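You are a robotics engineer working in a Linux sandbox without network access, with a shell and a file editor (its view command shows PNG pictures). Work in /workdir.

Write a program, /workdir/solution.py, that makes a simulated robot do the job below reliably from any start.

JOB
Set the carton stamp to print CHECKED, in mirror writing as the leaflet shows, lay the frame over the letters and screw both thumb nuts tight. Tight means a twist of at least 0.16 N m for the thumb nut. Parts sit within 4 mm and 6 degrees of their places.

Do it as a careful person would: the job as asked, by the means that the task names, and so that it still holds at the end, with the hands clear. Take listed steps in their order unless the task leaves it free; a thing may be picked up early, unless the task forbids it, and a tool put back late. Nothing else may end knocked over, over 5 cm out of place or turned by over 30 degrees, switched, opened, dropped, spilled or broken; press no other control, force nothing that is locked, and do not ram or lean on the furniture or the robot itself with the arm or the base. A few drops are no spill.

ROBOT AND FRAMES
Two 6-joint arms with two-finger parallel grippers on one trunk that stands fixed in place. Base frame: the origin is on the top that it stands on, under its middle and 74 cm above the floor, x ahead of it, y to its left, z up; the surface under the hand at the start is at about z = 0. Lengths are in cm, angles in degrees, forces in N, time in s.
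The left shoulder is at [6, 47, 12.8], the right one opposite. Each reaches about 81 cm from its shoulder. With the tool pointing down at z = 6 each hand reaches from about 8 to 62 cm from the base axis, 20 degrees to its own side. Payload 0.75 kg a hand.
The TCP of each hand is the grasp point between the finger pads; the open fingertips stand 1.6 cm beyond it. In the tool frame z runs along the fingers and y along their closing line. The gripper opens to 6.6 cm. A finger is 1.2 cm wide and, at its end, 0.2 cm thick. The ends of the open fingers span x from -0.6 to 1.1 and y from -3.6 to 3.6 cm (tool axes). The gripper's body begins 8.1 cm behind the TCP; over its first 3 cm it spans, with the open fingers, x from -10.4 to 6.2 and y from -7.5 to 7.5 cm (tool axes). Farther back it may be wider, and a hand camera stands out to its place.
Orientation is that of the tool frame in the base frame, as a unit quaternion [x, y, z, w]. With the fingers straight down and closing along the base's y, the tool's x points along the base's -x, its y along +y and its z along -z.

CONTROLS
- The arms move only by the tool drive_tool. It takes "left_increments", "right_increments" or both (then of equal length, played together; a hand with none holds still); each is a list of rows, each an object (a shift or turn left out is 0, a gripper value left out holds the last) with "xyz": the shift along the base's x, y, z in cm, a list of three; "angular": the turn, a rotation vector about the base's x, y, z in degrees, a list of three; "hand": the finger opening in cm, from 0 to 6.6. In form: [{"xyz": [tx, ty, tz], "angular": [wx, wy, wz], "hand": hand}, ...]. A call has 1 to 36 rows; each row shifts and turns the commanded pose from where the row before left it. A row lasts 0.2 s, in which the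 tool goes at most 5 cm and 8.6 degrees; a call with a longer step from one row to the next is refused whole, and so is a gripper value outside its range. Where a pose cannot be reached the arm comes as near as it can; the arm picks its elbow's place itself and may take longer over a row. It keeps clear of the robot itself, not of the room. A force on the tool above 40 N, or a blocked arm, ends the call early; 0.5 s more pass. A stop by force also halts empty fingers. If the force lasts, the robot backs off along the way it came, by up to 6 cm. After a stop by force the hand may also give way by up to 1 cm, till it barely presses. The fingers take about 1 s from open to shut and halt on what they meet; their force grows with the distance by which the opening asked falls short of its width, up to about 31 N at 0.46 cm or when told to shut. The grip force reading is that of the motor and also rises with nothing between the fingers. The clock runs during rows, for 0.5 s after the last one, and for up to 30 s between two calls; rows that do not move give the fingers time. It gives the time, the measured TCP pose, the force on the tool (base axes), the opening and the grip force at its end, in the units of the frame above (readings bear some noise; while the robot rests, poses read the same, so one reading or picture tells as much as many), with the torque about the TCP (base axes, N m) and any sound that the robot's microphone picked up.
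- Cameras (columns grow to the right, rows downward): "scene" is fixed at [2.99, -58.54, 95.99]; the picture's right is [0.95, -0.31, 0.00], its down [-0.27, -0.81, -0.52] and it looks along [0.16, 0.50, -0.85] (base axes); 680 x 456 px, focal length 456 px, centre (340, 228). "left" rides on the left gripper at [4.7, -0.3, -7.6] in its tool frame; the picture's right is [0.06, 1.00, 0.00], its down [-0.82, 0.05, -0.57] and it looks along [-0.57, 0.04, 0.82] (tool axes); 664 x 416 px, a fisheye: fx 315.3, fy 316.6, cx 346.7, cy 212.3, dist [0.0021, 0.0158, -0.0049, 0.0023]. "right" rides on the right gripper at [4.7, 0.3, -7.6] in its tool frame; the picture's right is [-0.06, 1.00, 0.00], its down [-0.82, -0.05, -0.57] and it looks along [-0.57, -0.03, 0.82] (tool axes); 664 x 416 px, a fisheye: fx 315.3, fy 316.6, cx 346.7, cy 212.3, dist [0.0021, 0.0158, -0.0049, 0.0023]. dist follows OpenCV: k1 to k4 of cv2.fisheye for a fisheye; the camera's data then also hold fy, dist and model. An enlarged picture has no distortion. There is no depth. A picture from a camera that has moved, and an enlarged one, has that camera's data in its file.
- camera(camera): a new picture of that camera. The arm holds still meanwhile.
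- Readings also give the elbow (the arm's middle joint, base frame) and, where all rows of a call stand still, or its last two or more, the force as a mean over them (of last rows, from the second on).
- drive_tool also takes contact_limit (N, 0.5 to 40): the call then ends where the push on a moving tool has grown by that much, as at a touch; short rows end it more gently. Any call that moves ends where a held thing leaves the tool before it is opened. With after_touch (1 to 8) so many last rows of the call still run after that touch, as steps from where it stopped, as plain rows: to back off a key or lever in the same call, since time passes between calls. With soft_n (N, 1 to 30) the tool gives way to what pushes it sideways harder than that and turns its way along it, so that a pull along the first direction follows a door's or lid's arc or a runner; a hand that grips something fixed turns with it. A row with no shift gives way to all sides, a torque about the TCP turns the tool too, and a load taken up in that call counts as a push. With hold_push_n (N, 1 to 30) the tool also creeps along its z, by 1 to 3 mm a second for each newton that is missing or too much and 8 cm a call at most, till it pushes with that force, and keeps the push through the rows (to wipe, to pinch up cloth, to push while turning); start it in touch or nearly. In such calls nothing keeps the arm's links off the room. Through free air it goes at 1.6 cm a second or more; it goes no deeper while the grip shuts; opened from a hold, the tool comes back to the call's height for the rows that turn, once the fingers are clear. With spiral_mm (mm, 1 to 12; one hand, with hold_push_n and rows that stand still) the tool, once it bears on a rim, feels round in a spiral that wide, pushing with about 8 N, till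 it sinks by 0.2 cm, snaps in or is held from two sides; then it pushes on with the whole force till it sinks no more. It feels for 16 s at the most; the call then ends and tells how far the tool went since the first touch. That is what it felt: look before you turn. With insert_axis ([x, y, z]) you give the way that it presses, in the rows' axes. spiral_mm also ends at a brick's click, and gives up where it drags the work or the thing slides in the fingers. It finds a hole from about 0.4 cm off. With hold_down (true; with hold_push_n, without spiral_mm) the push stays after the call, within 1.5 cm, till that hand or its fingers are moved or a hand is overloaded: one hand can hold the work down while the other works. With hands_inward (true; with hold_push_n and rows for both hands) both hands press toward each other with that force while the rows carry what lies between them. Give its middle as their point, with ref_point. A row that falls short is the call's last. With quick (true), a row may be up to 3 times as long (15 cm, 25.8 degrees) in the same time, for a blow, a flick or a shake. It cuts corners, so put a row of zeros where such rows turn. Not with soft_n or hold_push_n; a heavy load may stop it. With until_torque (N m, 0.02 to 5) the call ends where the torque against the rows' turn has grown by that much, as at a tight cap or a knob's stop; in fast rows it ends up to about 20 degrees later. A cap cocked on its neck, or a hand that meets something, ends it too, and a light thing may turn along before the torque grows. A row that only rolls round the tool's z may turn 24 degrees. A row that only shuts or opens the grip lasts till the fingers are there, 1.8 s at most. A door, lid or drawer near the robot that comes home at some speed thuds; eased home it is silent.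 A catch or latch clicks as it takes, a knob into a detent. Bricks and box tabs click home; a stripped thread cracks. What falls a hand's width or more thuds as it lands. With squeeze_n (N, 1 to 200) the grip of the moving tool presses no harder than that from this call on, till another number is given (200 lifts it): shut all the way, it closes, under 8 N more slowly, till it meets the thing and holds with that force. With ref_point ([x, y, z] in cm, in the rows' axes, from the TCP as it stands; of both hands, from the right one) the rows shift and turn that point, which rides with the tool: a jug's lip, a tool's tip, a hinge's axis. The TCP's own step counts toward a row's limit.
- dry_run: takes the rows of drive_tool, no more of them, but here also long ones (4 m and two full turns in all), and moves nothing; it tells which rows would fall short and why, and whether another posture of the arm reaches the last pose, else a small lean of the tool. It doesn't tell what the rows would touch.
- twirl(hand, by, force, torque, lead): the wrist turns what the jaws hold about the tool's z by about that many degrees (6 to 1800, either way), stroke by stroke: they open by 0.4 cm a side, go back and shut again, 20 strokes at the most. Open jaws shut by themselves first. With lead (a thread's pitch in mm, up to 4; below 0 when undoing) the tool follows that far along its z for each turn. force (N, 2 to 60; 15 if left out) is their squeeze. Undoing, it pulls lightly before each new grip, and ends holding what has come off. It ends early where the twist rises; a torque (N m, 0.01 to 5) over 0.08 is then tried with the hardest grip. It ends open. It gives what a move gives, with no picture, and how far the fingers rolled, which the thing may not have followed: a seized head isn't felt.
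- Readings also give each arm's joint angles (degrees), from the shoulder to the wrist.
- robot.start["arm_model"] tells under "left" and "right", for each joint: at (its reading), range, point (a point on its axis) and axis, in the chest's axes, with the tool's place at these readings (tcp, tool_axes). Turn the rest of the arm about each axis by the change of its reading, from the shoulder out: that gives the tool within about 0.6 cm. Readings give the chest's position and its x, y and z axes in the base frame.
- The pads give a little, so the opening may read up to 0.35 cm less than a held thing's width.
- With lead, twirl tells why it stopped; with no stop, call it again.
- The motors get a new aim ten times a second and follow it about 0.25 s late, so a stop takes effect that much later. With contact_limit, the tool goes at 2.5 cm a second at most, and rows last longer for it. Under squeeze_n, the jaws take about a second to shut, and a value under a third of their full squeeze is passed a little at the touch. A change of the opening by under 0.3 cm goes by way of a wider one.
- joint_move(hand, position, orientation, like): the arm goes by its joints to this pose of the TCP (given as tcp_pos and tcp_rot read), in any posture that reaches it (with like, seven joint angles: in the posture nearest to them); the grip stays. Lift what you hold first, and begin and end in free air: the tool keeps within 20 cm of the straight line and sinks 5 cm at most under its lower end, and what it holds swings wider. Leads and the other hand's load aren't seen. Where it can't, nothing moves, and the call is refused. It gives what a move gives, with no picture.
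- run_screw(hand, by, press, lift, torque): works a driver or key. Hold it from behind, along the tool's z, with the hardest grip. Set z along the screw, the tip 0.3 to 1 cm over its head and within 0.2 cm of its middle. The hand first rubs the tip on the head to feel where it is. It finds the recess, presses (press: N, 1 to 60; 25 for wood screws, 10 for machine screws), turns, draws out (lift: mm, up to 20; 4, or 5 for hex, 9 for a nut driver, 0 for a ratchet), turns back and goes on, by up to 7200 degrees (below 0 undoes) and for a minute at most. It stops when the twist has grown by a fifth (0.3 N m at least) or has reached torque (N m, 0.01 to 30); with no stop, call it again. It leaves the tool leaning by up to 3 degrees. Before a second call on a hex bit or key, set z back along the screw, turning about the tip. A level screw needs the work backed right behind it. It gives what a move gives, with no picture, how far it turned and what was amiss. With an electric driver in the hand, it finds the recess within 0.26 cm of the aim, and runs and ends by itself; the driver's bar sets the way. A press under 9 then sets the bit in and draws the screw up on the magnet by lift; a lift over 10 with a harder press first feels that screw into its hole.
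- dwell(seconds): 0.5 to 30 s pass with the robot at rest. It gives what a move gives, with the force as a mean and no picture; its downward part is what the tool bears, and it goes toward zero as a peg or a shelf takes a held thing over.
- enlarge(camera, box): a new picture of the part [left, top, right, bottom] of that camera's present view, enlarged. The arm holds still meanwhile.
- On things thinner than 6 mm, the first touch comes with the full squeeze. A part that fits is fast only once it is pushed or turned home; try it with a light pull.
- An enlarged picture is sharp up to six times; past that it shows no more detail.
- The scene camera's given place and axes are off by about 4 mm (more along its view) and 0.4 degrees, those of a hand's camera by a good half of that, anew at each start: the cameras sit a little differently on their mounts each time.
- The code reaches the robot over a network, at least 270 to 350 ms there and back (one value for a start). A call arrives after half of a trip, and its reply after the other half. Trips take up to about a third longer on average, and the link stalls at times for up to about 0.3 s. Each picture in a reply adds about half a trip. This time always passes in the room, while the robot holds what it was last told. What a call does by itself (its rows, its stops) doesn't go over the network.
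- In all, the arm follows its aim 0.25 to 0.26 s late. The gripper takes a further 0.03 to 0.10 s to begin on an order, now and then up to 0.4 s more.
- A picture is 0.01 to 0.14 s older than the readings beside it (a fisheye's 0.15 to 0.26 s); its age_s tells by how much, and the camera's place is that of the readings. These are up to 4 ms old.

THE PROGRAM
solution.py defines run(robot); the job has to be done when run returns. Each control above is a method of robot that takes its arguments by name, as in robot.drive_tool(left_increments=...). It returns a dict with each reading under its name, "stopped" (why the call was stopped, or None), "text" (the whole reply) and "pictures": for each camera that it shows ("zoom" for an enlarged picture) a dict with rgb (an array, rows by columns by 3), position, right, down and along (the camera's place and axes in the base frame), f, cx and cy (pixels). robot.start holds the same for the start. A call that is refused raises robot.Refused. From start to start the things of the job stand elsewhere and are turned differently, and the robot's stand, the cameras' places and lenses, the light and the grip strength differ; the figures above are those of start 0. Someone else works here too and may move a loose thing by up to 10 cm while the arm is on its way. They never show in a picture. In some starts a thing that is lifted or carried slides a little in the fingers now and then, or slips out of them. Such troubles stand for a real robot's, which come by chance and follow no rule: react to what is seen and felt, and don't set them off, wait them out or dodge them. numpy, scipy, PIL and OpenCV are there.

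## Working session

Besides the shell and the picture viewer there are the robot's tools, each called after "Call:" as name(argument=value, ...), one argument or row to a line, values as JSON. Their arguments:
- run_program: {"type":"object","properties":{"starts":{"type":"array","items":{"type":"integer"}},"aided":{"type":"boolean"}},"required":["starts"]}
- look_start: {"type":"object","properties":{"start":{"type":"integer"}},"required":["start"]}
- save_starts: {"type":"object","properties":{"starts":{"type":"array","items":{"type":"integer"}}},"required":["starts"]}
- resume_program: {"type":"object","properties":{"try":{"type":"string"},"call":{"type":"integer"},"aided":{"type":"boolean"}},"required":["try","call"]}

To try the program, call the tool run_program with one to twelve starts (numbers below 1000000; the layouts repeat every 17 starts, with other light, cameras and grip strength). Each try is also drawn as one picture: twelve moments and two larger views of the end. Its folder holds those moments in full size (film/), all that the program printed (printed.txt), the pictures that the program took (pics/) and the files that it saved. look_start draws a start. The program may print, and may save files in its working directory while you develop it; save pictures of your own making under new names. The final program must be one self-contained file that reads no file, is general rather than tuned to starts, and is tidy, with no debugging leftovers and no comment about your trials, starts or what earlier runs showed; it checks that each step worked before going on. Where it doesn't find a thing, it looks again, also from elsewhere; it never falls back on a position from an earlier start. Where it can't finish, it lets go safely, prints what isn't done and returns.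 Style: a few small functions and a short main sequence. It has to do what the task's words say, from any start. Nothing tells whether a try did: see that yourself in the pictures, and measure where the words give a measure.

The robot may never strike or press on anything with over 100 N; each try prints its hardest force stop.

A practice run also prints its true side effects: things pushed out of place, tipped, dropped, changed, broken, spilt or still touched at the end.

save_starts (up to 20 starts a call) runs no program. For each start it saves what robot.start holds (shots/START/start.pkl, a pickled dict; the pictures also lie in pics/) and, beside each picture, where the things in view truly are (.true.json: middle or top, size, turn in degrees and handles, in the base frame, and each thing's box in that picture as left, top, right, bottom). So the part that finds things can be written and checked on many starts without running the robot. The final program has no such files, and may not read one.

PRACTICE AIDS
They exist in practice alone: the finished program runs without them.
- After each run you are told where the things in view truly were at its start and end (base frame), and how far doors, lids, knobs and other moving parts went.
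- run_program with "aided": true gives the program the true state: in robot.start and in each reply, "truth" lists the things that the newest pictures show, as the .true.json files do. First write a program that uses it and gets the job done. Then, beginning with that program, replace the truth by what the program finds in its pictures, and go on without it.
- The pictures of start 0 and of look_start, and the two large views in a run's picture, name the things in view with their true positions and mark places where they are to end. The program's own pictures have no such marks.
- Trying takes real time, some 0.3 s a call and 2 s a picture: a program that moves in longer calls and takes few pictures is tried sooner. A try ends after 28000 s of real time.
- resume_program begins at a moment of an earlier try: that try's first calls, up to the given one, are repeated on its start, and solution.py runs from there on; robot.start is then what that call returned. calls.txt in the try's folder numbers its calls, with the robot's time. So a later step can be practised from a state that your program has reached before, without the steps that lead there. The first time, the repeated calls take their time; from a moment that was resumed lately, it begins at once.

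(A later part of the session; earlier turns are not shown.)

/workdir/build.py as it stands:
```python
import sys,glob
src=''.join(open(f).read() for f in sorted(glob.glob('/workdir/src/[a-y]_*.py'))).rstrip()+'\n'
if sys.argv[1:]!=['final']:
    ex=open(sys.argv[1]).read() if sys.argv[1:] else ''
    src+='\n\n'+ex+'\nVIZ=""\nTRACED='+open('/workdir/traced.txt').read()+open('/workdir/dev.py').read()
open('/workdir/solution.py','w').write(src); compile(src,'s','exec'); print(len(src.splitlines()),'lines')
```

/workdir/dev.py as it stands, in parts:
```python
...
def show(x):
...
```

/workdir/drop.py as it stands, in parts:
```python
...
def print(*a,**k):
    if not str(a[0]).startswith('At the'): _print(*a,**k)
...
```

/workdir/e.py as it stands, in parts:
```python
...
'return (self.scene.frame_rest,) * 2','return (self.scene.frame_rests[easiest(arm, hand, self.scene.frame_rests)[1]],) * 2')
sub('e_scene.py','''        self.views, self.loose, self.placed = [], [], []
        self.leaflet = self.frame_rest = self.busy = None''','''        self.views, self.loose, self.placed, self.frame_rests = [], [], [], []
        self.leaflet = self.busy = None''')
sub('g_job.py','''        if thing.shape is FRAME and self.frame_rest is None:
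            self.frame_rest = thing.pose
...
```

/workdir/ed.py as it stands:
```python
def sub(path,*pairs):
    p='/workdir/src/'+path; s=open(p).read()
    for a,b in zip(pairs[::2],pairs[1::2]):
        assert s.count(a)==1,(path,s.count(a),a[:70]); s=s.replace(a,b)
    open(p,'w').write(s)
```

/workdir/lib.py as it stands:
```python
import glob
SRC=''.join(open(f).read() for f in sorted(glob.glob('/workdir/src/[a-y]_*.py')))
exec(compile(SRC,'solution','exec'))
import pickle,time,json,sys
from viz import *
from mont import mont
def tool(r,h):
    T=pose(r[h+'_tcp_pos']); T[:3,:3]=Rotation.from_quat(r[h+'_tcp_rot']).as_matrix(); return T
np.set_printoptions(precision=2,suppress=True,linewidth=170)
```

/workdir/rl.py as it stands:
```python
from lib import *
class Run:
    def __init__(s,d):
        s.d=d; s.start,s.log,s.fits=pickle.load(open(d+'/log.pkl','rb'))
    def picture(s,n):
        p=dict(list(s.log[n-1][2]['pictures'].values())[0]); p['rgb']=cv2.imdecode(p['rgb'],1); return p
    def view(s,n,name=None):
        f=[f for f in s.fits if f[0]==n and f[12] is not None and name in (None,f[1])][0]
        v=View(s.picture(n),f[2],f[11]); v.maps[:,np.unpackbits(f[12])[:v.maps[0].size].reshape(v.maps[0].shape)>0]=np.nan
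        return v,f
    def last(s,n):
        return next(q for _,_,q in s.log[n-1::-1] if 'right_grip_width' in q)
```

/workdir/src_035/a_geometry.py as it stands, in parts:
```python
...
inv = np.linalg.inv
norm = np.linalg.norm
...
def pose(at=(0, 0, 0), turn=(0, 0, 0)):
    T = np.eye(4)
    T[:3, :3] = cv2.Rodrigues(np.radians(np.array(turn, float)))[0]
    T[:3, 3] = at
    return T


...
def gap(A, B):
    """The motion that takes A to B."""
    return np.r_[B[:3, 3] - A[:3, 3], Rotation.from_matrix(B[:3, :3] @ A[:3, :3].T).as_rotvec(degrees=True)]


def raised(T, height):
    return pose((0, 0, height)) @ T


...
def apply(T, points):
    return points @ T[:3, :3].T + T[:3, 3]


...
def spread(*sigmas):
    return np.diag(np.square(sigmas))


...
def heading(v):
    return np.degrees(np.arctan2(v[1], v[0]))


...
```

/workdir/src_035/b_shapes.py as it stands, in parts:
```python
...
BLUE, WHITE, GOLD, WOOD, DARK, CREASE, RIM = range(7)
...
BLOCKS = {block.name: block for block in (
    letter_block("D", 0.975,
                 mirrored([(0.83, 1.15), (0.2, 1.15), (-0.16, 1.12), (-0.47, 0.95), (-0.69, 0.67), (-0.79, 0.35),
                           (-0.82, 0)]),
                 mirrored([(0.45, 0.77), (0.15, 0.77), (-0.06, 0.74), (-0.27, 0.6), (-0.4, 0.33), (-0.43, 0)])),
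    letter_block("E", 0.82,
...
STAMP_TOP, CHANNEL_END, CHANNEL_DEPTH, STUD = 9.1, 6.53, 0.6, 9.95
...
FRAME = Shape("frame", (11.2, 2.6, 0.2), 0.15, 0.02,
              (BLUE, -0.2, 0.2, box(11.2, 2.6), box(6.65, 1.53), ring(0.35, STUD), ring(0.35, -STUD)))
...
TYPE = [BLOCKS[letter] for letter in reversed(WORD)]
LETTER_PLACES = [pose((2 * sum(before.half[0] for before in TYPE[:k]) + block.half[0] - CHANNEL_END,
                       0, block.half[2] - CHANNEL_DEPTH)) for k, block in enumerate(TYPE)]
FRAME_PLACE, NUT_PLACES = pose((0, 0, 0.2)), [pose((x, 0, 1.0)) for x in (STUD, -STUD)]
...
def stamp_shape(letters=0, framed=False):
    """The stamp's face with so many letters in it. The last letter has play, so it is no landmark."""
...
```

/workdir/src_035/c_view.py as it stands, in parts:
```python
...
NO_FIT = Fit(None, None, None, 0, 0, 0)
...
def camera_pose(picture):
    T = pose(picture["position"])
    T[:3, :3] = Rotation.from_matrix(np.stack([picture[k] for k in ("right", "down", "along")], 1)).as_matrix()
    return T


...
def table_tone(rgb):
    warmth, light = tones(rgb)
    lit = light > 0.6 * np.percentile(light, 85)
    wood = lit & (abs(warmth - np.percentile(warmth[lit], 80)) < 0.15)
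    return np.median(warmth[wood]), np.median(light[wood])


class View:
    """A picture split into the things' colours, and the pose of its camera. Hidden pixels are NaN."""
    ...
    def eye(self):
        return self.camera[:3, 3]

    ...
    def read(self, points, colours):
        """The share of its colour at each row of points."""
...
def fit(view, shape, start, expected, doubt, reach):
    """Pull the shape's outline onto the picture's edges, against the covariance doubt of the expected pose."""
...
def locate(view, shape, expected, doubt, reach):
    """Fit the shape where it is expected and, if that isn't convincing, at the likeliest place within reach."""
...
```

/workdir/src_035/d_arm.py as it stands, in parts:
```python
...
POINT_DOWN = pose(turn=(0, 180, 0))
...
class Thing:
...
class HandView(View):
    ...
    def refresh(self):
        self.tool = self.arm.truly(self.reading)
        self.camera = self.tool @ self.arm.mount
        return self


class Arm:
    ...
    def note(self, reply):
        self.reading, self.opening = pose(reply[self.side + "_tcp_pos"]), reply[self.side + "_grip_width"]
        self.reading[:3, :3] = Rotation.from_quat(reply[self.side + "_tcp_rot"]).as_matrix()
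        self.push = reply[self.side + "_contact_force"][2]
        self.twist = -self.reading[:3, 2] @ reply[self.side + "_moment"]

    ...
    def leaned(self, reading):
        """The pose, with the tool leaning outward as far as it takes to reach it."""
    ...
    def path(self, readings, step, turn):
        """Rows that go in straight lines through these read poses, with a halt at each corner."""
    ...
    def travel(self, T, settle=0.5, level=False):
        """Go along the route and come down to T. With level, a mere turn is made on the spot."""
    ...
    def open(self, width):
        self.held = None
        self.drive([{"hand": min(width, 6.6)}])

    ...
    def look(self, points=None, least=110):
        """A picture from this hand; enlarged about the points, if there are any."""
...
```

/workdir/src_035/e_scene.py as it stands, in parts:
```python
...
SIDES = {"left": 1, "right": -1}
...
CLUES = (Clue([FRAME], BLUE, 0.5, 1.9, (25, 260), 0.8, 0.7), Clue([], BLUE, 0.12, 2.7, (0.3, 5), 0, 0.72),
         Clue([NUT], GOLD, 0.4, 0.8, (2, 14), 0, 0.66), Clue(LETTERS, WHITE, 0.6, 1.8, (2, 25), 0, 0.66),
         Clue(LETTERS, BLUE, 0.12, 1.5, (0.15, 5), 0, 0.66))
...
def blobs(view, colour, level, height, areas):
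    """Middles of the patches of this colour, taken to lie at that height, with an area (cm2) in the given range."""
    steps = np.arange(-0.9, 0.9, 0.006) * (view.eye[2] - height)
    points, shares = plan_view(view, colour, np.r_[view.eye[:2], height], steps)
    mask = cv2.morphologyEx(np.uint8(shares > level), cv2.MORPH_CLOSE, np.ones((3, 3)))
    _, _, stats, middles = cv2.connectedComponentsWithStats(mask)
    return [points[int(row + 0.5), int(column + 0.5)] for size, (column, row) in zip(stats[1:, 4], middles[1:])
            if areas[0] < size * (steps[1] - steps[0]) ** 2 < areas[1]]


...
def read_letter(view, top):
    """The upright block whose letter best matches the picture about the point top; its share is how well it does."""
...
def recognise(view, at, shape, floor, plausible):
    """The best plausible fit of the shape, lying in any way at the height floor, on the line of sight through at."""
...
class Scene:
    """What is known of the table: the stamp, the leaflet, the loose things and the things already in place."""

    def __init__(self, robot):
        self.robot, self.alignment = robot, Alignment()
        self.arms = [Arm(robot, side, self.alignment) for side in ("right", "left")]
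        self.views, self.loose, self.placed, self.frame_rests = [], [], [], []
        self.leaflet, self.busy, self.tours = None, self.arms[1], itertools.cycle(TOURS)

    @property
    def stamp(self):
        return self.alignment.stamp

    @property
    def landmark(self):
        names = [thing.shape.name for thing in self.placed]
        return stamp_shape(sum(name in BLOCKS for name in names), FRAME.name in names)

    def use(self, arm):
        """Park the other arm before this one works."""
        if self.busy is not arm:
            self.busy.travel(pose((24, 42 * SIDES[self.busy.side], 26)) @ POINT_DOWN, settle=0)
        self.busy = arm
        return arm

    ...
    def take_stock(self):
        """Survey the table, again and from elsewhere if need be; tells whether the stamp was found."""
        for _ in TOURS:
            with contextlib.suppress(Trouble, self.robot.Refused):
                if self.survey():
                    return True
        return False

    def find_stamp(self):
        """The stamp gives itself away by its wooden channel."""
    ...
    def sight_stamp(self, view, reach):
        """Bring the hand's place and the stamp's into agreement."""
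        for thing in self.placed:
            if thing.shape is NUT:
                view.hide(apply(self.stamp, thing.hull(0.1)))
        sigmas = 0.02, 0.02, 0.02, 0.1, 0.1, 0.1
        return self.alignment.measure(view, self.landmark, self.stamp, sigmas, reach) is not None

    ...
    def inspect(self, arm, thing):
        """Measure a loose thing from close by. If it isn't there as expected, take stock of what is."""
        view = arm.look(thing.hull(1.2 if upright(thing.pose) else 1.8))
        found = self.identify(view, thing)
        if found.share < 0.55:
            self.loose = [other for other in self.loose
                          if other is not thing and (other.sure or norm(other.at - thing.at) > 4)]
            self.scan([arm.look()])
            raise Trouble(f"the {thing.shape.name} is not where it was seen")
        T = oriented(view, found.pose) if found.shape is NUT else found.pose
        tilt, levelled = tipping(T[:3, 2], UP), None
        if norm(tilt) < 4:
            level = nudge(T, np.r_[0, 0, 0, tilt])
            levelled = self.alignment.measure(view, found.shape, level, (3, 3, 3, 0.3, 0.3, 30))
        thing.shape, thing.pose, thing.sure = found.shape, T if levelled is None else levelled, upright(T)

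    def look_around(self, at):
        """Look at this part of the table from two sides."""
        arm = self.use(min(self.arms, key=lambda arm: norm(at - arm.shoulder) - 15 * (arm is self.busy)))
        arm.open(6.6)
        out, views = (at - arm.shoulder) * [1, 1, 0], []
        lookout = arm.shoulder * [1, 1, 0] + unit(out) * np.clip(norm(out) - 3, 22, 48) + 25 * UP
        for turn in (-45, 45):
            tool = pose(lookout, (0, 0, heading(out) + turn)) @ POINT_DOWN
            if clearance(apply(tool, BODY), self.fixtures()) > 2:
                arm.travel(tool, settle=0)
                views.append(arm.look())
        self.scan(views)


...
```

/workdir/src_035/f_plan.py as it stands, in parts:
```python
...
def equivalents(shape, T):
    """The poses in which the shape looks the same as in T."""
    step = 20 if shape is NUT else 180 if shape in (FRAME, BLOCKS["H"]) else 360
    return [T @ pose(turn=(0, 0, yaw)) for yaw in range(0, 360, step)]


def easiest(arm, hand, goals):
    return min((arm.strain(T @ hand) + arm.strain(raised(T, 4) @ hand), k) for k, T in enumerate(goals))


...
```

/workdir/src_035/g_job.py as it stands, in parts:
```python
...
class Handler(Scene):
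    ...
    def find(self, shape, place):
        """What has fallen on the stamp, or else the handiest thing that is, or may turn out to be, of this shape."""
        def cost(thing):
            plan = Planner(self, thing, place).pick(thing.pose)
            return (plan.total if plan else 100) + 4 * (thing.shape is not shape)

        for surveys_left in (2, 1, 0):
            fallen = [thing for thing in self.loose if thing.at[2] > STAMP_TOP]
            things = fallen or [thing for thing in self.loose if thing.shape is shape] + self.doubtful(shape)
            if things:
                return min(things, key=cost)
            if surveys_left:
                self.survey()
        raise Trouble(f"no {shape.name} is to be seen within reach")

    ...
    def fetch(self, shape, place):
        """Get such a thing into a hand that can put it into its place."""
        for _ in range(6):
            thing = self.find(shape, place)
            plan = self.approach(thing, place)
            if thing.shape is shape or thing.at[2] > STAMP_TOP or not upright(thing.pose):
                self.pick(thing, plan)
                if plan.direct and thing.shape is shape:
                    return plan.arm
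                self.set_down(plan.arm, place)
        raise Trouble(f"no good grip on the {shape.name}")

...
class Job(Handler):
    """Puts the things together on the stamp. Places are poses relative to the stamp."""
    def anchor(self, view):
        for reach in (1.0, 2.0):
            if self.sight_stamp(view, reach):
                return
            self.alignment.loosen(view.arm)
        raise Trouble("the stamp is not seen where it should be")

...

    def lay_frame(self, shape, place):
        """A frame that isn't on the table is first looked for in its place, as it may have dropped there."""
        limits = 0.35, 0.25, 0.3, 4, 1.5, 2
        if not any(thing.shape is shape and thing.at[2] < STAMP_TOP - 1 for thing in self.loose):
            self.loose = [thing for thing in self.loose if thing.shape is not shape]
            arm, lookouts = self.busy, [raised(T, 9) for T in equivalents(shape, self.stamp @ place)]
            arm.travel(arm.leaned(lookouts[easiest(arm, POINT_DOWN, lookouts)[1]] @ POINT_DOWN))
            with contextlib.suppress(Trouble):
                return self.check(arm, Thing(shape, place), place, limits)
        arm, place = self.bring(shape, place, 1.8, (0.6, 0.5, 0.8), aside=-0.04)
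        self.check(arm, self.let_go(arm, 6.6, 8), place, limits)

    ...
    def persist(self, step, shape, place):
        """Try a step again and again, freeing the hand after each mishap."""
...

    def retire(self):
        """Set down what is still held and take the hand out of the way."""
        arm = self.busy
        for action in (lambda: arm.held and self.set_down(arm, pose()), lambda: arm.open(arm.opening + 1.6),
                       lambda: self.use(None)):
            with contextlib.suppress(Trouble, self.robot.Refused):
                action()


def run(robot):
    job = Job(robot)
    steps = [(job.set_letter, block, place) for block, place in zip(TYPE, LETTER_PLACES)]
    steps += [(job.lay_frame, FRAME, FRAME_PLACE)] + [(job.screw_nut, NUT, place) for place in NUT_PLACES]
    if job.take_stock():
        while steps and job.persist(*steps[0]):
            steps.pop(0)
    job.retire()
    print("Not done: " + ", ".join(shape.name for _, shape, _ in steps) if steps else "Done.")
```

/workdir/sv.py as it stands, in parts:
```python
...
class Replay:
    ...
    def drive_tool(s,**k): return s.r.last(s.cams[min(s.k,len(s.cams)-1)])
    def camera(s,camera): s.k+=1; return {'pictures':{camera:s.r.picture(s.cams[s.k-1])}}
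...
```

View /workdir/v/a.png

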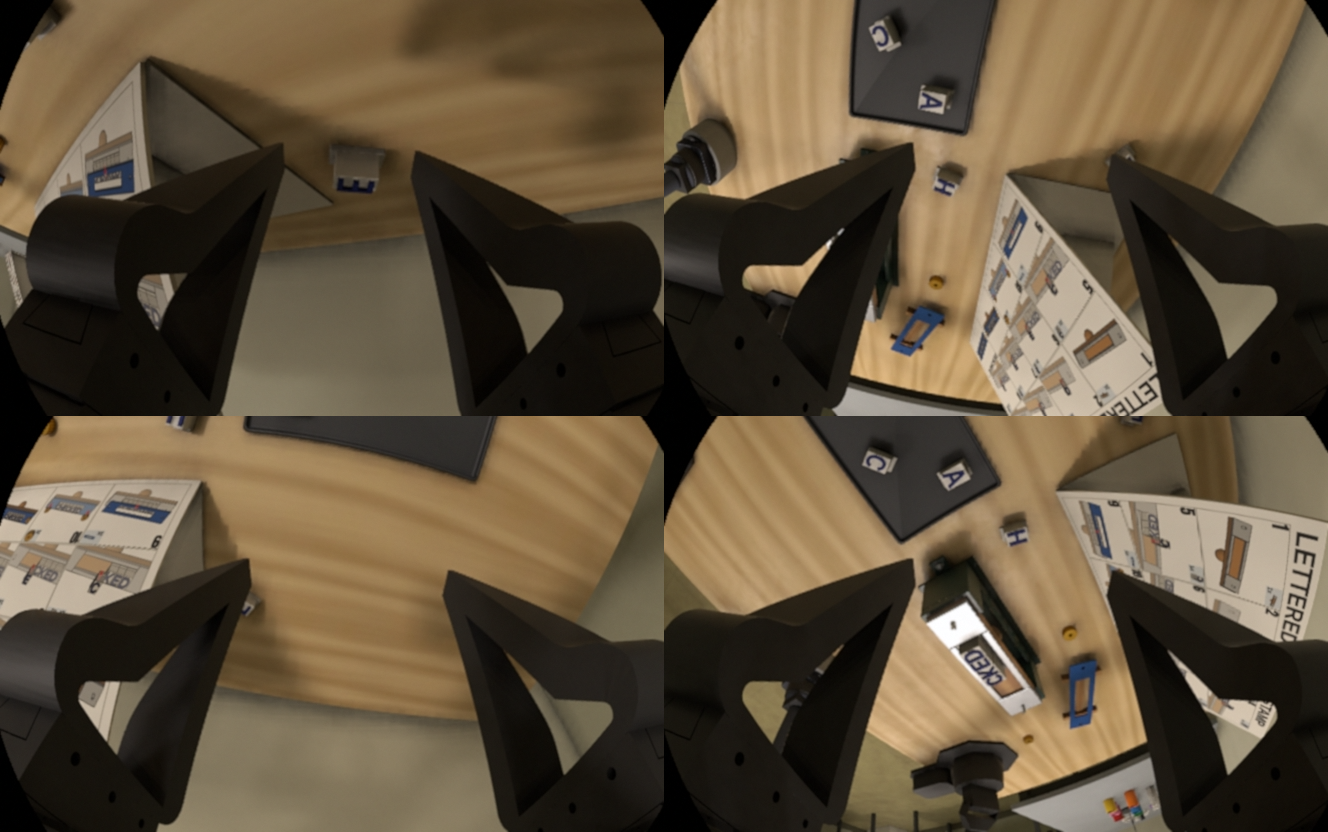

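```bash
cd /workdir; cat > ex9.py <<'E'
def experiment(robot):
    job=Job(robot); job.take_stock()
    for block,place in list(zip(TYPE,LETTER_PLACES))[:5]: job.persist(job.set_letter,block,place)
E
python3 build.py ex9.py; cat > t49.py <<'E'
from rl import *
import glob
for d in sorted(glob.glob('runs/03[01]*/log.pkl')):
    r=Run(d[:-8])
    n=[f[0] for f in r.fits if f[1]=='frame' and f[0]>100][-1]
    st=[f for f in r.fits if f[0]==n and f[1]=='stamp']
    if not st: continue
    st=st[-1]; v,_=r.view(n,'frame'); v.camera=st[2]
    fits=[fit(v,b,st[3]@T,st[3]@T,spread(0.3,0.2,0.2,2,2,2),0.4) for b,T in zip(TYPE,LETTER_PLACES)]
    print(d[5:16],n,np.array([f.blue for f in fits]),np.array([f.seen for f in fits]),np.abs([gap(T,inv(st[3])@f.pose) for f,T in zip(fits,LETTER_PLACES)]).max(0))
E
python3 t49.py
```

```text
1556 lines
030_start73 544 [0.82 0.92 0.9  0.92 0.92 0.92 0.91] [1. 1. 1. 1. 1. 1. 1.] [0.09 0.08 0.04 2.87 1.84 0.22]
030_start74 522 [0.89 0.92 0.91 0.92 0.92 0.93 0.79] [0.72 1.   1.   1.   1.   1.   1.  ] [0.2  0.03 0.1  0.68 2.   0.85]
030_start75 577 [0.82 0.92 0.92 0.92 0.92 0.93 0.91] [1.  1.  1.  1.  1.  1.  0.9] [0.15 0.07 0.06 2.26 2.54 0.33]
030_start76 539 [0.83 0.92 0.9  0.92 0.92 0.93 0.91] [1. 1. 1. 1. 1. 1. 1.] [0.04 0.07 0.04 2.16 0.83 0.55]
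030_start77 577 [0.82 0.9  0.9  0.92 0.92 0.92 0.9 ] [1.   1.   1.   1.   1.   1.   0.86] [0.03 0.03 0.05 0.64 1.39 0.39]
030_start78 585 [0.9  0.92 0.9  0.92 0.92 0.91 0.78] [0.66 1.   1.   1.   1.   1.   1.  ] [0.08 0.02 0.09 1.41 3.37 0.31]
030_start79 486 [0.84 0.92 0.9  0.92 0.93 0.93 0.9 ] [1.   1.   1.   1.   1.   1.   0.85] [0.08 0.1  0.06 2.75 2.26 0.49]
030_start80 539 [0.82 0.91 0.91 0.92 0.92 0.93 0.9 ] [1.   1.   1.   1.   1.   1.   0.83] [0.1  0.06 0.04 2.09 2.66 0.4 ]
030_start81 502 [0.83 0.91 0.9  0.92 0.93 0.93 0.92] [1.   1.   1.   1.   1.   1.   0.92] [0.09 0.05 0.06 1.32 3.19 0.42]
030_start82 593 [0.93 0.92 0.91 0.92 0.92 0.92 0.78] [0.92 1.   1.   1.   1.   1.   1.  ] [0.07 0.06 0.07 1.25 2.47 0.59]
031_start83 553 [0.88 0.92 0.91 0.92 0.92 0.93 0.77] [0.59 1.   1.   1.   1.   1.   1.  ] [0.11 0.04 0.09 1.07 2.16 0.31]
031_start84 474 [0.83 0.91 0.9  0.92 0.93 0.93 0.9 ] [1.   1.   1.   1.   1.   1.   0.81] [0.05 0.06 0.03 1.57 2.5  0.49]
031_start85 574 [0.81 0.92 0.91 0.92 0.92 0.92 0.9 ] [1.   1.   1.   1.   1.   1.   0.81] [0.09 0.03 0.03 0.63 2.67 0.09]
031_start86 454 [0.91 0.92 0.88 0.92 0.92 0.92 0.75] [0.76 1.   1.   1.   1.   1.   1.  ] [0.12 0.09 0.14 2.59 3.96 0.58]
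031_start87 562 [0.91 0.92 0.9  0.92 0.92 0.93 0.77] [0.81 1.   1.   1.   1.   1.   1.  ] [0.2  0.02 0.08 0.55 1.56 0.27]
031_start88 520 [0.86 0.91 0.89 0.92 0.92 0.92 0.92] [1. 1. 1. 1. 1. 1. 1.] [0.3  0.08 0.03 2.18 1.62 0.32]
031_start89 495 [0.83 0.91 0.9  0.92 0.93 0.93 0.88] [1.   1.   1.   1.   1.   1.   0.75] [0.03 0.03 0.04 1.22 1.04 0.31]
031_start90 550 [0.82 0.92 0.91 0.92 0.93 0.92 0.92] [1. 1. 1. 1. 1. 1. 1.] [0.12 0.05 0.05 2.39 2.56 0.42]
031_start91 501 [0.88 0.92 0.91 0.92 0.91 0.91 0.78] [0.68 1.   1.   1.   1.   1.   1.  ] [0.14 0.05 0.12 1.32 1.96 0.49]
031_start92 529 [0.83 0.92 0.9  0.92 0.92 0.93 0.92] [1. 1. 1. 1. 1. 1. 1.] [0.21 0.02 0.02 0.44 0.82 0.18]
```

Call:
run_program(
  starts=[102],
  aided=true,
)

```text
start 102: the program ran to its end; ended at 450 s after 319 calls; force stops 0; side effects: none; picture: runs/036_start102/film.png
truly, at the start (base frame, cm): letter d block middle [9.0, -1.6, 1.3], turned 136.0 degrees; letter e block middle [32.2, 29.2, 1.7], turned 8.0 degrees; letter k block middle [17.6, 30.2, 1.3], turned 49.0 degrees; letter c block middle [20.9, 7.5, 1.3], turned -122.0 degrees; letter e block middle [55.9, 12.6, 1.3], turned -31.0 degrees; letter h block middle [40.9, 2.5, 1.3], turned 78.0 degrees; letter c block middle [31.7, 19.2, 1.7], turned 32.0 degrees; type frame middle [37.8, -36.4, 1.6], turned -108.0 degrees; thumb nut middle [41.3, -18.3, 0.6], turned 40.0 degrees; thumb nut middle [21.7, -45.3, 0.6], turned 53.0 degrees; carton stamp middle [30.0, -10.0, 5.8], turned -90.0 degrees; type tray middle [34.7, 20.8, 0.5], turned -89.0 degrees; letter a block middle [38.1, 13.0, 1.7], turned -91.0 degrees; stamp leaflet middle [58.4, -15.5, 13.3], turned -87.0 degrees; frame rest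 middle [37.8, -36.4, 0.7], turned -108.0 degrees
truly, at the end (base frame, cm): letter d block middle [30.0, -4.4, 9.8], turned -90.0 degrees; letter e block middle [30.0, -6.2, 9.8], turned -90.0 degrees; letter k block middle [30.0, -8.0, 9.8], turned -90.0 degrees; letter c block middle [30.1, -9.8, 9.8], turned -90.0 degrees; letter e block middle [30.1, -11.6, 9.8], turned -90.0 degrees; letter h block middle [40.9, 2.5, 1.3], turned 78.0 degrees; letter c block middle [31.7, 19.2, 1.7], turned 32.0 degrees; type frame middle [37.8, -36.4, 1.6], turned -108.0 degrees; thumb nut middle [41.3, -18.3, 0.6], turned 40.0 degrees; thumb nut middle [21.7, -45.3, 0.6], turned 53.0 degrees; carton stamp middle [30.0, -10.0, 5.8], turned -90.0 degrees; letter a block middle [38.1, 13.0, 1.7], turned -91.0 degrees; stamp leaflet middle [58.4, -15.5, 13.3], turned -87.0 degrees; frame rest middle [37.8, -36.4, 0.7], turned -108.0 degrees; type tray middle [34.7, 20.8, 0.5], turned -89.0 degrees
calls 319 pics 69 sim 449 real 741 cpu 26 troubles 0
```

```bash
cd /workdir; python3 - <<'E'
from ed import sub
sub('e_scene.py','''* (view.eye[2] - height)
''','''* max(view.eye[2] - height, 25)
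''','''        if found.share < 0.55:
            self.loose = [other''','''        in_place = [apply(self.stamp, other.at) for other in self.placed if other.shape is found.shape]
        if found.share < 0.55 or any(norm(at - found.pose[:3, 3]) < 1.7 for at in in_place):
            self.loose = [other''','''from two sides."""''','''from three sides."""''','''for turn in (-45, 45):''','''for turn in (-50, 0, 50):''',
'''    def use(self, arm):
''','''    @property
    def fallen(self):
        """The loose things that lie on the stamp."""
        return [thing for thing in self.loose if thing.at[2] > STAMP_TOP]

    def use(self, arm):
''')
sub('g_job.py','''            fallen = [thing for thing in self.loose if thing.at[2] > STAMP_TOP]
            things = fallen or''','''            things = self.fallen or''',
'''if plan.direct and thing.shape is shape:''','''if plan.direct and thing.shape is shape and not self.fallen:''',
'''    def lay_frame(self, shape, place):
        """A frame that isn't on the table is first looked for in its place, as it may have dropped there."""
        limits = 0.35, 0.25, 0.3, 4, 1.5, 2
''','''    def overlook(self):
        """Bring the working hand to where it sees the whole stamp; gives its arm."""
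        arm, lookouts = self.busy, [raised(T, 9.2) for T in equivalents(FRAME, self.stamp)]
        arm.open(6.6)
        arm.travel(arm.leaned(lookouts[easiest(arm, POINT_DOWN, lookouts)[1]] @ POINT_DOWN))
        return arm

    def proofread(self):
        """Tell whether the word is right. The letters that follow a missing one count as loose again."""
        view = self.overlook().look(apply(self.stamp, FRAME.corners))
        self.anchor(view)
        fits = [fit(view, block, T, T, spread(0.3, 0.2, 0.2, 2, 2, 2), 0.4)
                for block, T in zip(TYPE, self.stamp @ LETTER_PLACES)]
        right = [found.blue < 0.55 and found.seen > 0.5 for found in fits + [NO_FIT._replace(seen=1)]].index(True)
        self.placed = self.placed[:right]
        self.loose += [Thing(found.shape, found.pose) for found in fits[right:] if found.blue > 0.55]
        return right == len(TYPE)

    def lay_frame(self, shape, place):
        """The word is read before the frame is touched. A frame that isn't on the table may have dropped into place."""
        limits = 0.35, 0.25, 0.3, 4, 1.5, 2
        if not self.frame_rests and not self.proofread():
            return print("A letter is missing from the word, which is set again from there on.")
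''','''            arm, lookouts = self.busy, [raised(T, 9) for T in equivalents(shape, self.stamp @ place)]
            arm.travel(arm.leaned(lookouts[easiest(arm, POINT_DOWN, lookouts)[1]] @ POINT_DOWN))
''','''            arm = self.overlook()
''','''    def retire(self):
''','''    def work(self, steps):
        """Take the step that is due, each of which puts one thing in place; gives the steps that aren't done."""
        left = steps
        for _ in range(3 * len(steps)):
            if not left or not self.persist(*left[0]):
                break
            left = steps[len(self.placed):]
        return left

    def retire(self):
''','''    if job.take_stock():
        while steps and job.persist(*steps[0]):
            steps.pop(0)
    job.retire()
    print("Not done: " + ", ".join(shape.name for _, shape, _ in steps) if steps else "Done.")''','''    left = job.work(steps) if job.take_stock() else steps
    job.retire()
    print("Not done: " + ", ".join(shape.name for _, shape, _ in left) if left else "Done.")''')
sub('g_job.py','''        right = [found.blue < 0.55 and found.seen > 0.5 for found in fits + [NO_FIT._replace(seen=1)]].index(True)
''','''        right = next((k for k, found in enumerate(fits) if found.blue < 0.55 and found.seen > 0.5), len(fits))
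''')
E
cat > t50.py <<'E'
from lib import *
d='runs/035_start102/pics/'
def load(n):
    p=json.load(open(d+n+'.json')); p['rgb']=cv2.imread(d+n+'.png')[...,::-1]; return p
tone=table_tone(load('000_left')['rgb']); p=load('285_left'); v=View(p,camera_pose(p),tone)
for at in blobs(v,BLUE,0.12,2.7,(0.3,5)):
    f=read_letter(v,at); print(at,f.shape.name,f.pose[:3,3],heading(f.pose[:3,0]),f.share,f.blue,f.seen)
for c in CLUES[3:]:
  for at in blobs(v,c.colour,c.level,c.height,c.areas):
    f=recognise(v,at,BLOCKS['E'],0,lambda f:True)
    if f.shape: print('rec',at,f.shape.name,f.pose[:3,3],f.pose[2,2],f.share,f.blue,f.seen)
tone=table_tone(load('000_right')['rgb'])
for n in ('568_zoom',):
    p=load(n); v=View(p,camera_pose(p),tone); S=pose((30,-10,9.1),(0,0,-90))
    st=locate(v,stamp_shape(7,True),S,spread(1,1,1,4,4,4),2); print(st.share,st.pose[:3,3])
    fits=[fit(v,b,T,T,spread(0.3,0.2,0.2,2,2,2),0.4) for b,T in zip(TYPE,st.pose@LETTER_PLACES)]
    print(np.array([f.blue for f in fits]),np.array([f.seen for f in fits]))
E
python3 t50.py; grep -n "enlarge\|camera" runs/035_start102/calls.txt | sed -n 100,112p; cat traced.txt
```

```text
[60.83 11.16  2.7 ] E [60.95 10.99  1.15] -28.713857593789946 0.8854884505271912 0.6475409836065574 1.0
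rec [53.03  4.86  1.8 ] E [54.92  4.52  1.55] -0.619923310164468 0.5013008130081301 0.0 1.0
rec [61.43 10.86  1.8 ] E [60.97 11.    1.18] 0.9857584133257375 0.5398083067092652 0.8888888888888888 1.0
rec [52.73 -3.54  1.5 ] E [52.8  -4.13  2.01] 0.891771604695324 0.5856346749226007 0.6170212765957447 1.0
rec [62.78 10.11  1.5 ] E [61.34 10.8   0.96] 0.9894392375274217 0.573409090909091 0.8879310344827587 1.0
0.5224312590448625 [29.46 -9.59  9.3 ]
[0.9  0.11 0.79 0.91 0.92 0.92 0.  ] [1.   1.   1.   1.   1.   0.84 0.21]
460:460 721.3 s enlarge
464:464 730.4 s enlarge
471:471 737.5 s enlarge
473:473 739.1 s enlarge
485:485 751.6 s enlarge
488:488 756.4 s enlarge
494:494 767.6 s enlarge
498:498 771.2 s enlarge
503:503 778.1 s enlarge
508:508 786.1 s enlarge
513:513 791.2 s enlarge
517:517 795.2 s enlarge
530:530 808.7 s enlarge
["find","approach","set_down","set_letter","lay_frame","screw_nut","recover"]
```

```bash
cd /workdir; paste <(ls runs/035_start102/pics/*.png | sed 's/.*\///; s/.png//' | sort -n | tail -n +4) <(grep "enlarge\|camera" runs/035_start102/calls.txt) | grep -A3 -B2 "^522"; cat > ex9.py <<'E'
def experiment(robot):
    reply=robot.drive_tool(left_increments=[{'hand':6.6}],right_increments=[{'hand':6.6}])
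    print(list(robot.start), list(robot.start.get('pictures',{})))
    first=pickle.load(open('/workdir/runs/036_start102/log.pkl','rb'))[0] if os.path.exists('/workdir/runs/036_start102/log.pkl') else None
    if first is None:
        first=dict(robot.start,**reply); first['pictures']={s:robot.camera(camera=s)['pictures'][s] for s in SIDES}
        first['arm_model']=ARM_MODEL
    robot.start=first
    job=Job(robot)
    for arm,tone in zip(job.arms,TONES): arm.note(reply); arm.tone=tone
    job.placed=[Thing(b,T) for b,T in zip(TYPE,LETTER_PLACES)]
    job.take_stock()
    print([show(t) for t in job.loose])
    steps = [(job.set_letter, block, place) for block, place in zip(TYPE, LETTER_PLACES)]
    steps += [(job.lay_frame, FRAME, FRAME_PLACE)]
    job.loose.append(Thing(TYPE[2],job.stamp@pose((0.5,0.3,0))@LETTER_PLACES[2]))
    try: job.fetch(TYPE[2],LETTER_PLACES[2])
    except Trouble as e: print('twin test:',e)
    left=steps[7:]
    while left and job.persist(*left[0]): left=steps[len(job.placed):]
    job.retire()
E
python3 - <<'E'
from rl import *
r=Run('runs/036_start102')
open('ex9.py','a').write('ARM_MODEL=%r\nTONES=%r\n'%(json.loads(json.dumps(r.start['arm_model'],default=lambda a:a.tolist())),[tuple(map(float,table_tone(r.start['pictures'][s]['rgb']))) for s in('right','left')]))
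E
python3 build.py ex9.py
```

```text
513_zoom	464 730.4 s enlarge
520_zoom	471 737.5 s enlarge
522_zoom	473 739.1 s enlarge
535_zoom	485 751.6 s enlarge
538_zoom	488 756.4 s enlarge
544_zoom	494 767.6 s enlarge
1607 lines
```

Call:
resume_program(
  try="035_start102",
  call=488,
  aided=true,
)

```text
start 102: the program ran to its end; ended at 794 s after 29 calls; force stops 0; side effects: none; picture: runs/037_start102/film.png
truly, at the start (base frame, cm): letter d block middle [9.0, -1.6, 1.3], turned 136.0 degrees; letter e block middle [32.2, 29.2, 1.7], turned 8.0 degrees; letter k block middle [17.6, 30.2, 1.3], turned 49.0 degrees; letter c block middle [20.9, 7.5, 1.3], turned -122.0 degrees; letter e block middle [55.9, 12.6, 1.3], turned -31.0 degrees; letter h block middle [40.9, 2.5, 1.3], turned 78.0 degrees; letter c block middle [31.7, 19.2, 1.7], turned 32.0 degrees; type frame middle [37.8, -36.4, 1.6], turned -108.0 degrees; thumb nut middle [41.3, -18.3, 0.6], turned 40.0 degrees; thumb nut middle [21.7, -45.3, 0.6], turned 53.0 degrees; carton stamp middle [30.0, -10.0, 5.8], turned -90.0 degrees; type tray middle [34.7, 20.8, 0.5], turned -89.0 degrees; letter a block middle [38.1, 13.0, 1.7], turned -91.0 degrees; stamp leaflet middle [58.4, -15.5, 13.3], turned -87.0 degrees; frame rest middle [37.8, -36.4, 0.7], turned -108.0 degrees
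truly, at the end (base frame, cm): letter d block middle [30.0, -4.4, 9.8], turned -90.0 degrees; letter e block middle [30.0, -11.3, 9.8], turned -90.0 degrees; letter k block middle [30.0, -7.8, 9.8], turned -90.0 degrees; letter c block middle [30.0, -9.6, 9.8], turned -90.0 degrees; letter e block middle [60.9, 11.0, 1.3], turned -31.0 degrees; letter h block middle [30.1, -13.2, 9.8], turned -90.0 degrees; letter c block middle [30.1, -15.4, 9.8], turned -90.0 degrees; type frame middle [37.8, -36.4, 1.6], turned -108.0 degrees; thumb nut middle [41.3, -18.3, 0.6], turned 40.0 degrees; thumb nut middle [21.7, -45.3, 0.6], turned 53.0 degrees; frame rest middle [37.8, -36.4, 0.7], turned -108.0 degrees; carton stamp middle [30.0, -10.0, 5.8], turned -90.0 degrees
['stopped', 'text', 'time_s', 'left_tcp_pos', 'left_tcp_rot', 'left_contact_force', 'left_moment', 'left_grip_width', 'left_finger_force', 'left_joint angles', 'left_elbow', 'right_tcp_pos', 'right_tcp_rot', 'right_contact_force', 'right_moment', 'right_grip_width', 'right_finger_force', 'right_joint angles', 'right_elbow', 'chest position', 'chest axes', '2.65 times; it has an f, cx and cy of its own', 'truth', 'pictures', 'arm_model'] ['zoom']
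Traceback (most recent call last):
  File "solution.py", line 1600, in run
    try: _run(TAP)
         ~~~~^^^^^
  File "solution.py", line 1507, in experiment
    job.take_stock()
    ~~~~~~~~~~~~~~^^
  File "solution.py", line 854, in take_stock
    if self.survey():
       ~~~~~~~~~~~^^
  File "solution.py", line 1566, in g
    say('<' if enter else ' ',name,'' if enter else args,'=',show(r),extra(a,r,len(TAP.log)-n) if extra else ''); return r
                                                                     ~~~~~^^^^^^^^^^^^^^^^^^^^
  File "solution.py", line 1589, in <lambda>
    trace(Scene,'inspect',extra=lambda a,r,n:'#%d'%len(TAP.log)); trace(Scene,'survey',extra=lambda a,r,n:' '.join(show(t) for t in a[0].loose)+' stamp'+brief(a[0].stamp)+' leaflet'+brief(a[0].leaflet))
                                                                                                                                                               ^^^^^^^^^^
  File "solution.py", line 807, in stamp
    return self.alignment.stamp
           ^^^^^^^^^^^^^^^^^^^^
  File "solution.py", line 438, in stamp
    return nudge(self.first_stamp, np.array([x, y, 0, 0, 0, yaw]))
  File "solution.py", line 34, in nudge
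    out = pose(T[:3, 3] + motion[:3], motion[3:])
               ~^^^^^^^
TypeError: 'NoneType' object is not subscriptable

calls 29 pics 12 sim 794 real 61 cpu 1 troubles 0
```

```bash
cd /workdir; python3 - <<'E'
s=open('ex9.py').read()
s=s.replace("    job.take_stock()\n","""    def find_stamp():
        job.alignment.first_stamp=pose((30,-10,9.1),(0,0,-90))
        for v in sorted(job.views,key=lambda v:norm(v.eye-(30,-10,9))): job.sight_stamp(v.refresh(),3)
        return True
    job.find_stamp=find_stamp
    job.take_stock()
""")
open('ex9.py','w').write(s)
E
python3 build.py ex9.py
```

```text
1612 lines
```

Call:
resume_program(
  try="035_start102",
  call=488,
  aided=true,
)

```text
start 102: the program ran to its end; ended at 2013 s after 719 calls; force stops 0; side effects: none; picture: runs/038_start102/film.png
truly, at the start (base frame, cm): letter d block middle [9.0, -1.6, 1.3], turned 136.0 degrees; letter e block middle [32.2, 29.2, 1.7], turned 8.0 degrees; letter k block middle [17.6, 30.2, 1.3], turned 49.0 degrees; letter c block middle [20.9, 7.5, 1.3], turned -122.0 degrees; letter e block middle [55.9, 12.6, 1.3], turned -31.0 degrees; letter h block middle [40.9, 2.5, 1.3], turned 78.0 degrees; letter c block middle [31.7, 19.2, 1.7], turned 32.0 degrees; type frame middle [37.8, -36.4, 1.6], turned -108.0 degrees; thumb nut middle [41.3, -18.3, 0.6], turned 40.0 degrees; thumb nut middle [21.7, -45.3, 0.6], turned 53.0 degrees; carton stamp middle [30.0, -10.0, 5.8], turned -90.0 degrees; type tray middle [34.7, 20.8, 0.5], turned -89.0 degrees; letter a block middle [38.1, 13.0, 1.7], turned -91.0 degrees; stamp leaflet middle [58.4, -15.5, 13.3], turned -87.0 degrees; frame rest middle [37.8, -36.4, 0.7], turned -108.0 degrees
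truly, at the end (base frame, cm): letter d block middle [30.0, -4.4, 9.8], turned -90.0 degrees; letter e block middle [30.1, -6.2, 9.8], turned -90.0 degrees; letter k block middle [30.1, -8.0, 9.8], turned -90.0 degrees; letter c block middle [30.1, -9.8, 9.8], turned -90.0 degrees; letter e block middle [30.1, -11.5, 9.8], turned -90.0 degrees; letter h block middle [30.1, -13.4, 9.8], turned 90.0 degrees; letter c block middle [30.1, -15.5, 9.8], turned -90.0 degrees; type frame middle [30.1, -10.1, 9.3], turned -90.0 degrees; thumb nut middle [41.3, -18.3, 0.6], turned 40.0 degrees; thumb nut middle [21.7, -45.3, 0.6], turned 53.0 degrees; frame rest middle [37.8, -36.4, 0.7], turned -108.0 degrees; type tray middle [34.7, 20.8, 0.5], turned -89.0 degrees; carton stamp middle [30.0, -10.0, 5.8], turned -90.0 degrees; letter a block middle [38.1, 13.0, 1.7], turned -91.0 degrees
['stopped', 'text', 'time_s', 'left_tcp_pos', 'left_tcp_rot', 'left_contact_force', 'left_moment', 'left_grip_width', 'left_finger_force', 'left_joint angles', 'left_elbow', 'right_tcp_pos', 'right_tcp_rot', 'right_contact_force', 'right_moment', 'right_grip_width', 'right_finger_force', 'right_joint angles', 'right_elbow', 'chest position', 'chest axes', '2.65 times; it has an f, cx and cy of its own', 'truth', 'pictures', 'arm_model'] ['zoom']
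['frame(37.75 -36.28 1.09 y71.9 t1.5)', 'A(37.87 13.02 1.72 y-91.1 t0.4)', 'nut(41.02 -17.95 0.89 y-80.2 t1.9)', 'nut(21.55 -44.88 0.42 y80.1 t1.2)']
twin test: the K is not where it was seen
A letter is missing from the word, which is set again from there on.
At the E: the E is not where it was seen.
At the E: the E is not where it was seen.
At the E: the E is out of reach.
At the E: the E is not where it was seen.
At the E: the E is not where it was seen.
calls 719 pics 178 sim 2013 real 2097 cpu 389 troubles 5
```

```bash
cd /workdir; grep -v "measure\|move\|sink\|observe\|reaches\|> find\|press\|close\|recognise\|read_letter\|> approach" runs/038_start102/trace.txt | cut -c1-170 | sed -n 1,110p
```

```text
  29  793.9   survey  = True frame(37.75 -36.28 1.09 y71.9 t1.5) A(37.87 13.02 1.72 y-91.1 t0.4) nut(41.02 -17.95 0.89 y-80.2 t1.9) nut(21.55 -44.88 0.42 y80.1 t1.2) stam
  29  793.9 < find  = K(30.13 -8.32 9.85 y-90.4 t0.0) 
  35  815.7 ! inspect the K is not where it was seen
  35  815.7 ! approach the K is not where it was seen
  35  815.7 > lay_frame  frame (0.00 0.00 0.20 y0.0 t0.0)
  38  819.6 < lay_frame  = None 
  38  819.6 > set_letter  E (-3.76 0.00 0.75 y0.0 t0.0)
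  38  819.6 < find  = E(29.74 -11.16 9.82 y-90.2 t1.6) 
  42  823.4   inspect  right E(29.74 -11.16 9.82 y-90.2 t1.6) = None #42
  43  823.4 < approach  = Pick(1.68 right hand(-0.28 0.00 1.25 y-0.0 t180.0) True) 
  48  829.5   inspect  right E(29.81 -11.21 9.77 y-90.6 t0.1) = None #48
  53  836.1 > set_down  right (-3.76 0.00 0.75 y0.0 t0.0)
  63  853.9 < set_down  = None 
  63  853.9 < find  = K(29.71 -7.68 9.90 y-90.2 t0.5) 
  69  862.1   inspect  right K(29.71 -7.68 9.90 y-90.2 t0.5) = None #69
  70  862.1 < approach  = Pick(1.24 right hand(-0.28 0.00 1.25 y-0.0 t180.0) True) 
  74  867.0   inspect  right K(29.67 -7.66 9.79 y-90.6 t0.1) = None #74
  82  876.7 > set_down  right (-3.76 0.00 0.75 y0.0 t0.0)
  91  893.4 < set_down  = None 
  91  893.4 < find  = C(29.69 -9.47 9.84 y-90.1 t1.2) 
  96  900.0   inspect  right C(29.69 -9.47 9.84 y-90.1 t1.2) = None #96
  97  900.0 < approach  = Pick(0.68 right hand(-0.28 0.00 1.25 y-0.0 t180.0) True) 
 100  903.6   inspect  right C(29.60 -9.56 9.74 y-91.0 t0.1) = None #100
 109  914.4 > set_down  right (-3.76 0.00 0.75 y0.0 t0.0)
 118  931.2 < set_down  = None 
 118  931.2 < find  = H(29.73 -13.04 9.84 y-90.4 t0.3) 
 123  938.1   inspect  right H(29.73 -13.04 9.84 y-90.4 t0.3) = None #123
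 126  940.7   inspect  right H(29.64 -13.47 9.64 y89.4 t0.0) = None #126
 127  940.7 < approach  = Pick(3.46 right hand(0.28 0.00 1.25 y180.0 t180.0) True) 
 132  946.6   inspect  right H(29.63 -13.50 9.66 y89.4 t0.0) = None #132
 137  953.4 > set_down  right (-3.76 0.00 0.75 y0.0 t0.0)
 146  969.6 < set_down  = None 
 146  969.6 < find  = C(29.71 -15.22 9.87 y-90.4 t1.5) 
 152  977.1   inspect  right C(29.71 -15.22 9.87 y-90.4 t1.5) = None #152
 153  977.1 < approach  = Pick(0.43 right hand(-0.28 0.00 1.25 y-0.0 t180.0) True) 
 156  981.8   inspect  right C(29.56 -15.58 9.71 y-90.6 t0.1) = None #156
 161  988.4 > set_down  right (-3.76 0.00 0.75 y0.0 t0.0)
 170 1004.9 < set_down  = None 
 170 1004.9 < find  = E(15.58 -8.67 1.35 y0.0 t0.0) 
 176 1012.3   inspect  right E(15.58 -8.67 1.35 y0.0 t0.0) = None #176
 177 1012.3 < approach  = Pick(0.00 right hand(-0.28 0.00 1.25 y-0.0 t180.0) True) 
 179 1015.1   inspect  right E(15.58 -8.73 1.27 y1.0 t0.1) = None #179
 217 1062.4   check  right E(-3.78 0.06 0.71 y-0.2 t0.4) (-3.76 0.00 0.75 y0.0 t0.0) [0.60 0.25 0.27 7.50 7.50 5] = None #217 sh0.87 miss [ 0.03  0.04 -0.09 -0.56  0.31  
 217 1062.4 < set_letter  = None 
 217 1062.4 > set_letter  K (-2.01 0.00 0.75 y0.0 t0.0)
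 217 1062.4 < find  = K(15.54 -20.92 1.35 y0.0 t0.0) 
 223 1071.2   inspect  right K(15.54 -20.92 1.35 y0.0 t0.0) = None #223
 224 1071.2 < approach  = Pick(0.00 right hand(-0.28 0.00 1.25 y-0.0 t180.0) True) 
 227 1074.9   inspect  right K(15.48 -20.96 1.06 y0.3 t0.1) = None #227
 261 1117.4   check  right K(-2.07 0.04 0.63 y-0.5 t0.6) (-2.01 0.00 0.75 y0.0 t0.0) [0.60 0.25 0.27 7.50 7.50 5] = None #261 sh0.88 miss [-0.03  0.07 -0.1  -0.33  0.17 -
 261 1117.4 < set_letter  = None 
 261 1117.4 > set_letter  C (-0.20 0.00 0.75 y0.0 t0.0)
 261 1117.4 < find  = C(15.46 3.03 1.35 y0.0 t0.0) 
 267 1126.5   inspect  right C(15.46 3.03 1.35 y0.0 t0.0) = None #267
 268 1126.5 < approach  = Pick(0.00 right hand(-0.28 0.00 1.25 y-0.0 t180.0) True) 
 270 1129.2   inspect  right C(15.36 3.19 1.46 y0.6 t0.0) = None #270
 308 1177.1   check  right C(-0.25 0.02 0.69 y-0.4 t0.2) (-0.20 0.00 0.75 y0.0 t0.0) [0.60 0.25 0.27 7.50 7.50 5] = None #308 sh0.88 miss [-0.02  0.03 -0.09 -0.02  0.36  
 308 1177.1 < set_letter  = None 
 308 1177.1 > set_letter  E (1.51 0.00 0.75 y0.0 t0.0)
 336 1228.3   survey  = True frame(37.75 -36.28 1.09 y71.9 t1.5) A(37.87 13.02 1.72 y-91.1 t0.4) nut(41.02 -17.95 0.89 y-80.2 t1.9) nut(21.55 -44.88 0.42 y80.1 t1.2) H(5.
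 364 1296.7   survey  = True frame(37.75 -36.28 1.09 y71.9 t1.5) A(37.87 13.02 1.72 y-91.1 t0.4) nut(41.02 -17.95 0.89 y-80.2 t1.9) nut(21.55 -44.88 0.42 y80.1 t1.2) H(5.
 364 1296.7 < find  = E(27.07 -8.92 10.23 y-179.7 t176.8) 
 370 1335.3 ! inspect the E is not where it was seen
 370 1335.3 ! approach the E is not where it was seen
 370 1335.3 ! set_letter the E is not where it was seen
 370 1335.3 > recover  (1.51 0.00 0.75 y0.0 t0.0)
 379 1366.1 < recover  = None 
 379 1366.1 > set_letter  E (1.51 0.00 0.75 y0.0 t0.0)
 379 1366.1 < find  = E(27.76 -2.50 10.87 y-0.4 t124.7) 
 384 1398.6   inspect  left E(27.76 -2.50 10.87 y-0.4 t124.7) = None #384
 389 1413.5   inspect  right E(27.11 -2.15 11.15 y-1.2 t126.2) = None #389
 394 1426.5   inspect  left E(26.91 -1.60 11.65 y0.1 t153.1) = None #394
 400 1440.2 ! inspect the E is not where it was seen
 400 1440.2 ! approach the E is not where it was seen
 400 1440.2 ! set_letter the E is not where it was seen
 400 1440.2 > recover  (1.51 0.00 0.75 y0.0 t0.0)
 409 1459.3 < recover  = None 
 409 1459.3 > set_letter  E (1.51 0.00 0.75 y0.0 t0.0)
 409 1459.3 < find  = E(27.51 -2.53 10.36 y178.3 t177.1) 
 415 1487.6   inspect  left E(27.51 -2.53 10.36 y178.3 t177.1) = None #415
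 415 1487.6 ! approach the E is out of reach
 415 1487.6 ! set_letter the E is out of reach
 415 1487.6 > recover  (1.51 0.00 0.75 y0.0 t0.0)
 424 1505.2 < recover  = None 
 424 1505.2 > set_letter  E (1.51 0.00 0.75 y0.0 t0.0)
 424 1505.2 < find  = E(28.37 1.32 10.94 y89.3 t160.3) 
 431 1542.4 ! inspect the E is not where it was seen
 431 1542.4 ! approach the E is not where it was seen
 431 1542.4 ! set_letter the E is not where it was seen
 431 1542.4 > recover  (1.51 0.00 0.75 y0.0 t0.0)
 440 1570.3 < recover  = None 
 440 1570.3 > set_letter  E (1.51 0.00 0.75 y0.0 t0.0)
 467 1630.7   survey  = True frame(37.75 -36.28 1.09 y71.9 t1.5) A(37.87 13.02 1.72 y-91.1 t0.4) nut(41.02 -17.95 0.89 y-80.2 t1.9) nut(21.55 -44.88 0.42 y80.1 t1.2) H(5.
 467 1630.7 < find  = E(35.19 -36.00 1.61 y-17.3 t169.8) 
 474 1651.3 ! inspect the E is not where it was seen
 474 1651.3 ! approach the E is not where it was seen
 474 1651.3 ! set_letter the E is not where it was seen
 474 1651.3 > recover  (1.51 0.00 0.75 y0.0 t0.0)
 484 1674.5 < recover  = None 
 484 1674.5 > set_letter  E (1.51 0.00 0.75 y0.0 t0.0)
 511 1732.1   survey  = True A(37.87 13.02 1.72 y-91.1 t0.4) nut(41.02 -17.95 0.89 y-80.2 t1.9) nut(21.55 -44.88 0.42 y80.1 t1.2) H(5.07 -15.07 1.35 y0.0 t0.0) C(24.54 -3
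 511 1732.1 < find  = E(60.23 10.79 1.28 y-33.3 t0.4) 
 516 1744.2   inspect  left E(60.23 10.79 1.28 y-33.3 t0.4) = None #516
 517 1744.2 < approach  = Pick(8.55 left hand(-0.56 0.32 1.10 y180.0 t137.7) False) 
 521 1749.2   inspect  left E(60.63 10.45 1.04 y-31.6 t0.0) = None #521
 526 1755.5 > set_down  left (1.51 0.00 0.75 y0.0 t0.0)
 535 1774.4 < set_down  = None 
 535 1774.4 < find  = E(15.57 -6.06 1.35 y-60.0 t0.0) 
 542 1787.6   inspect  right E(15.57 -6.06 1.35 y-60.0 t0.0) = None #542
 543 1787.6 < approach  = Pick(0.00 right hand(-0.28 0.00 1.25 y-0.0 t180.0) True) 
```

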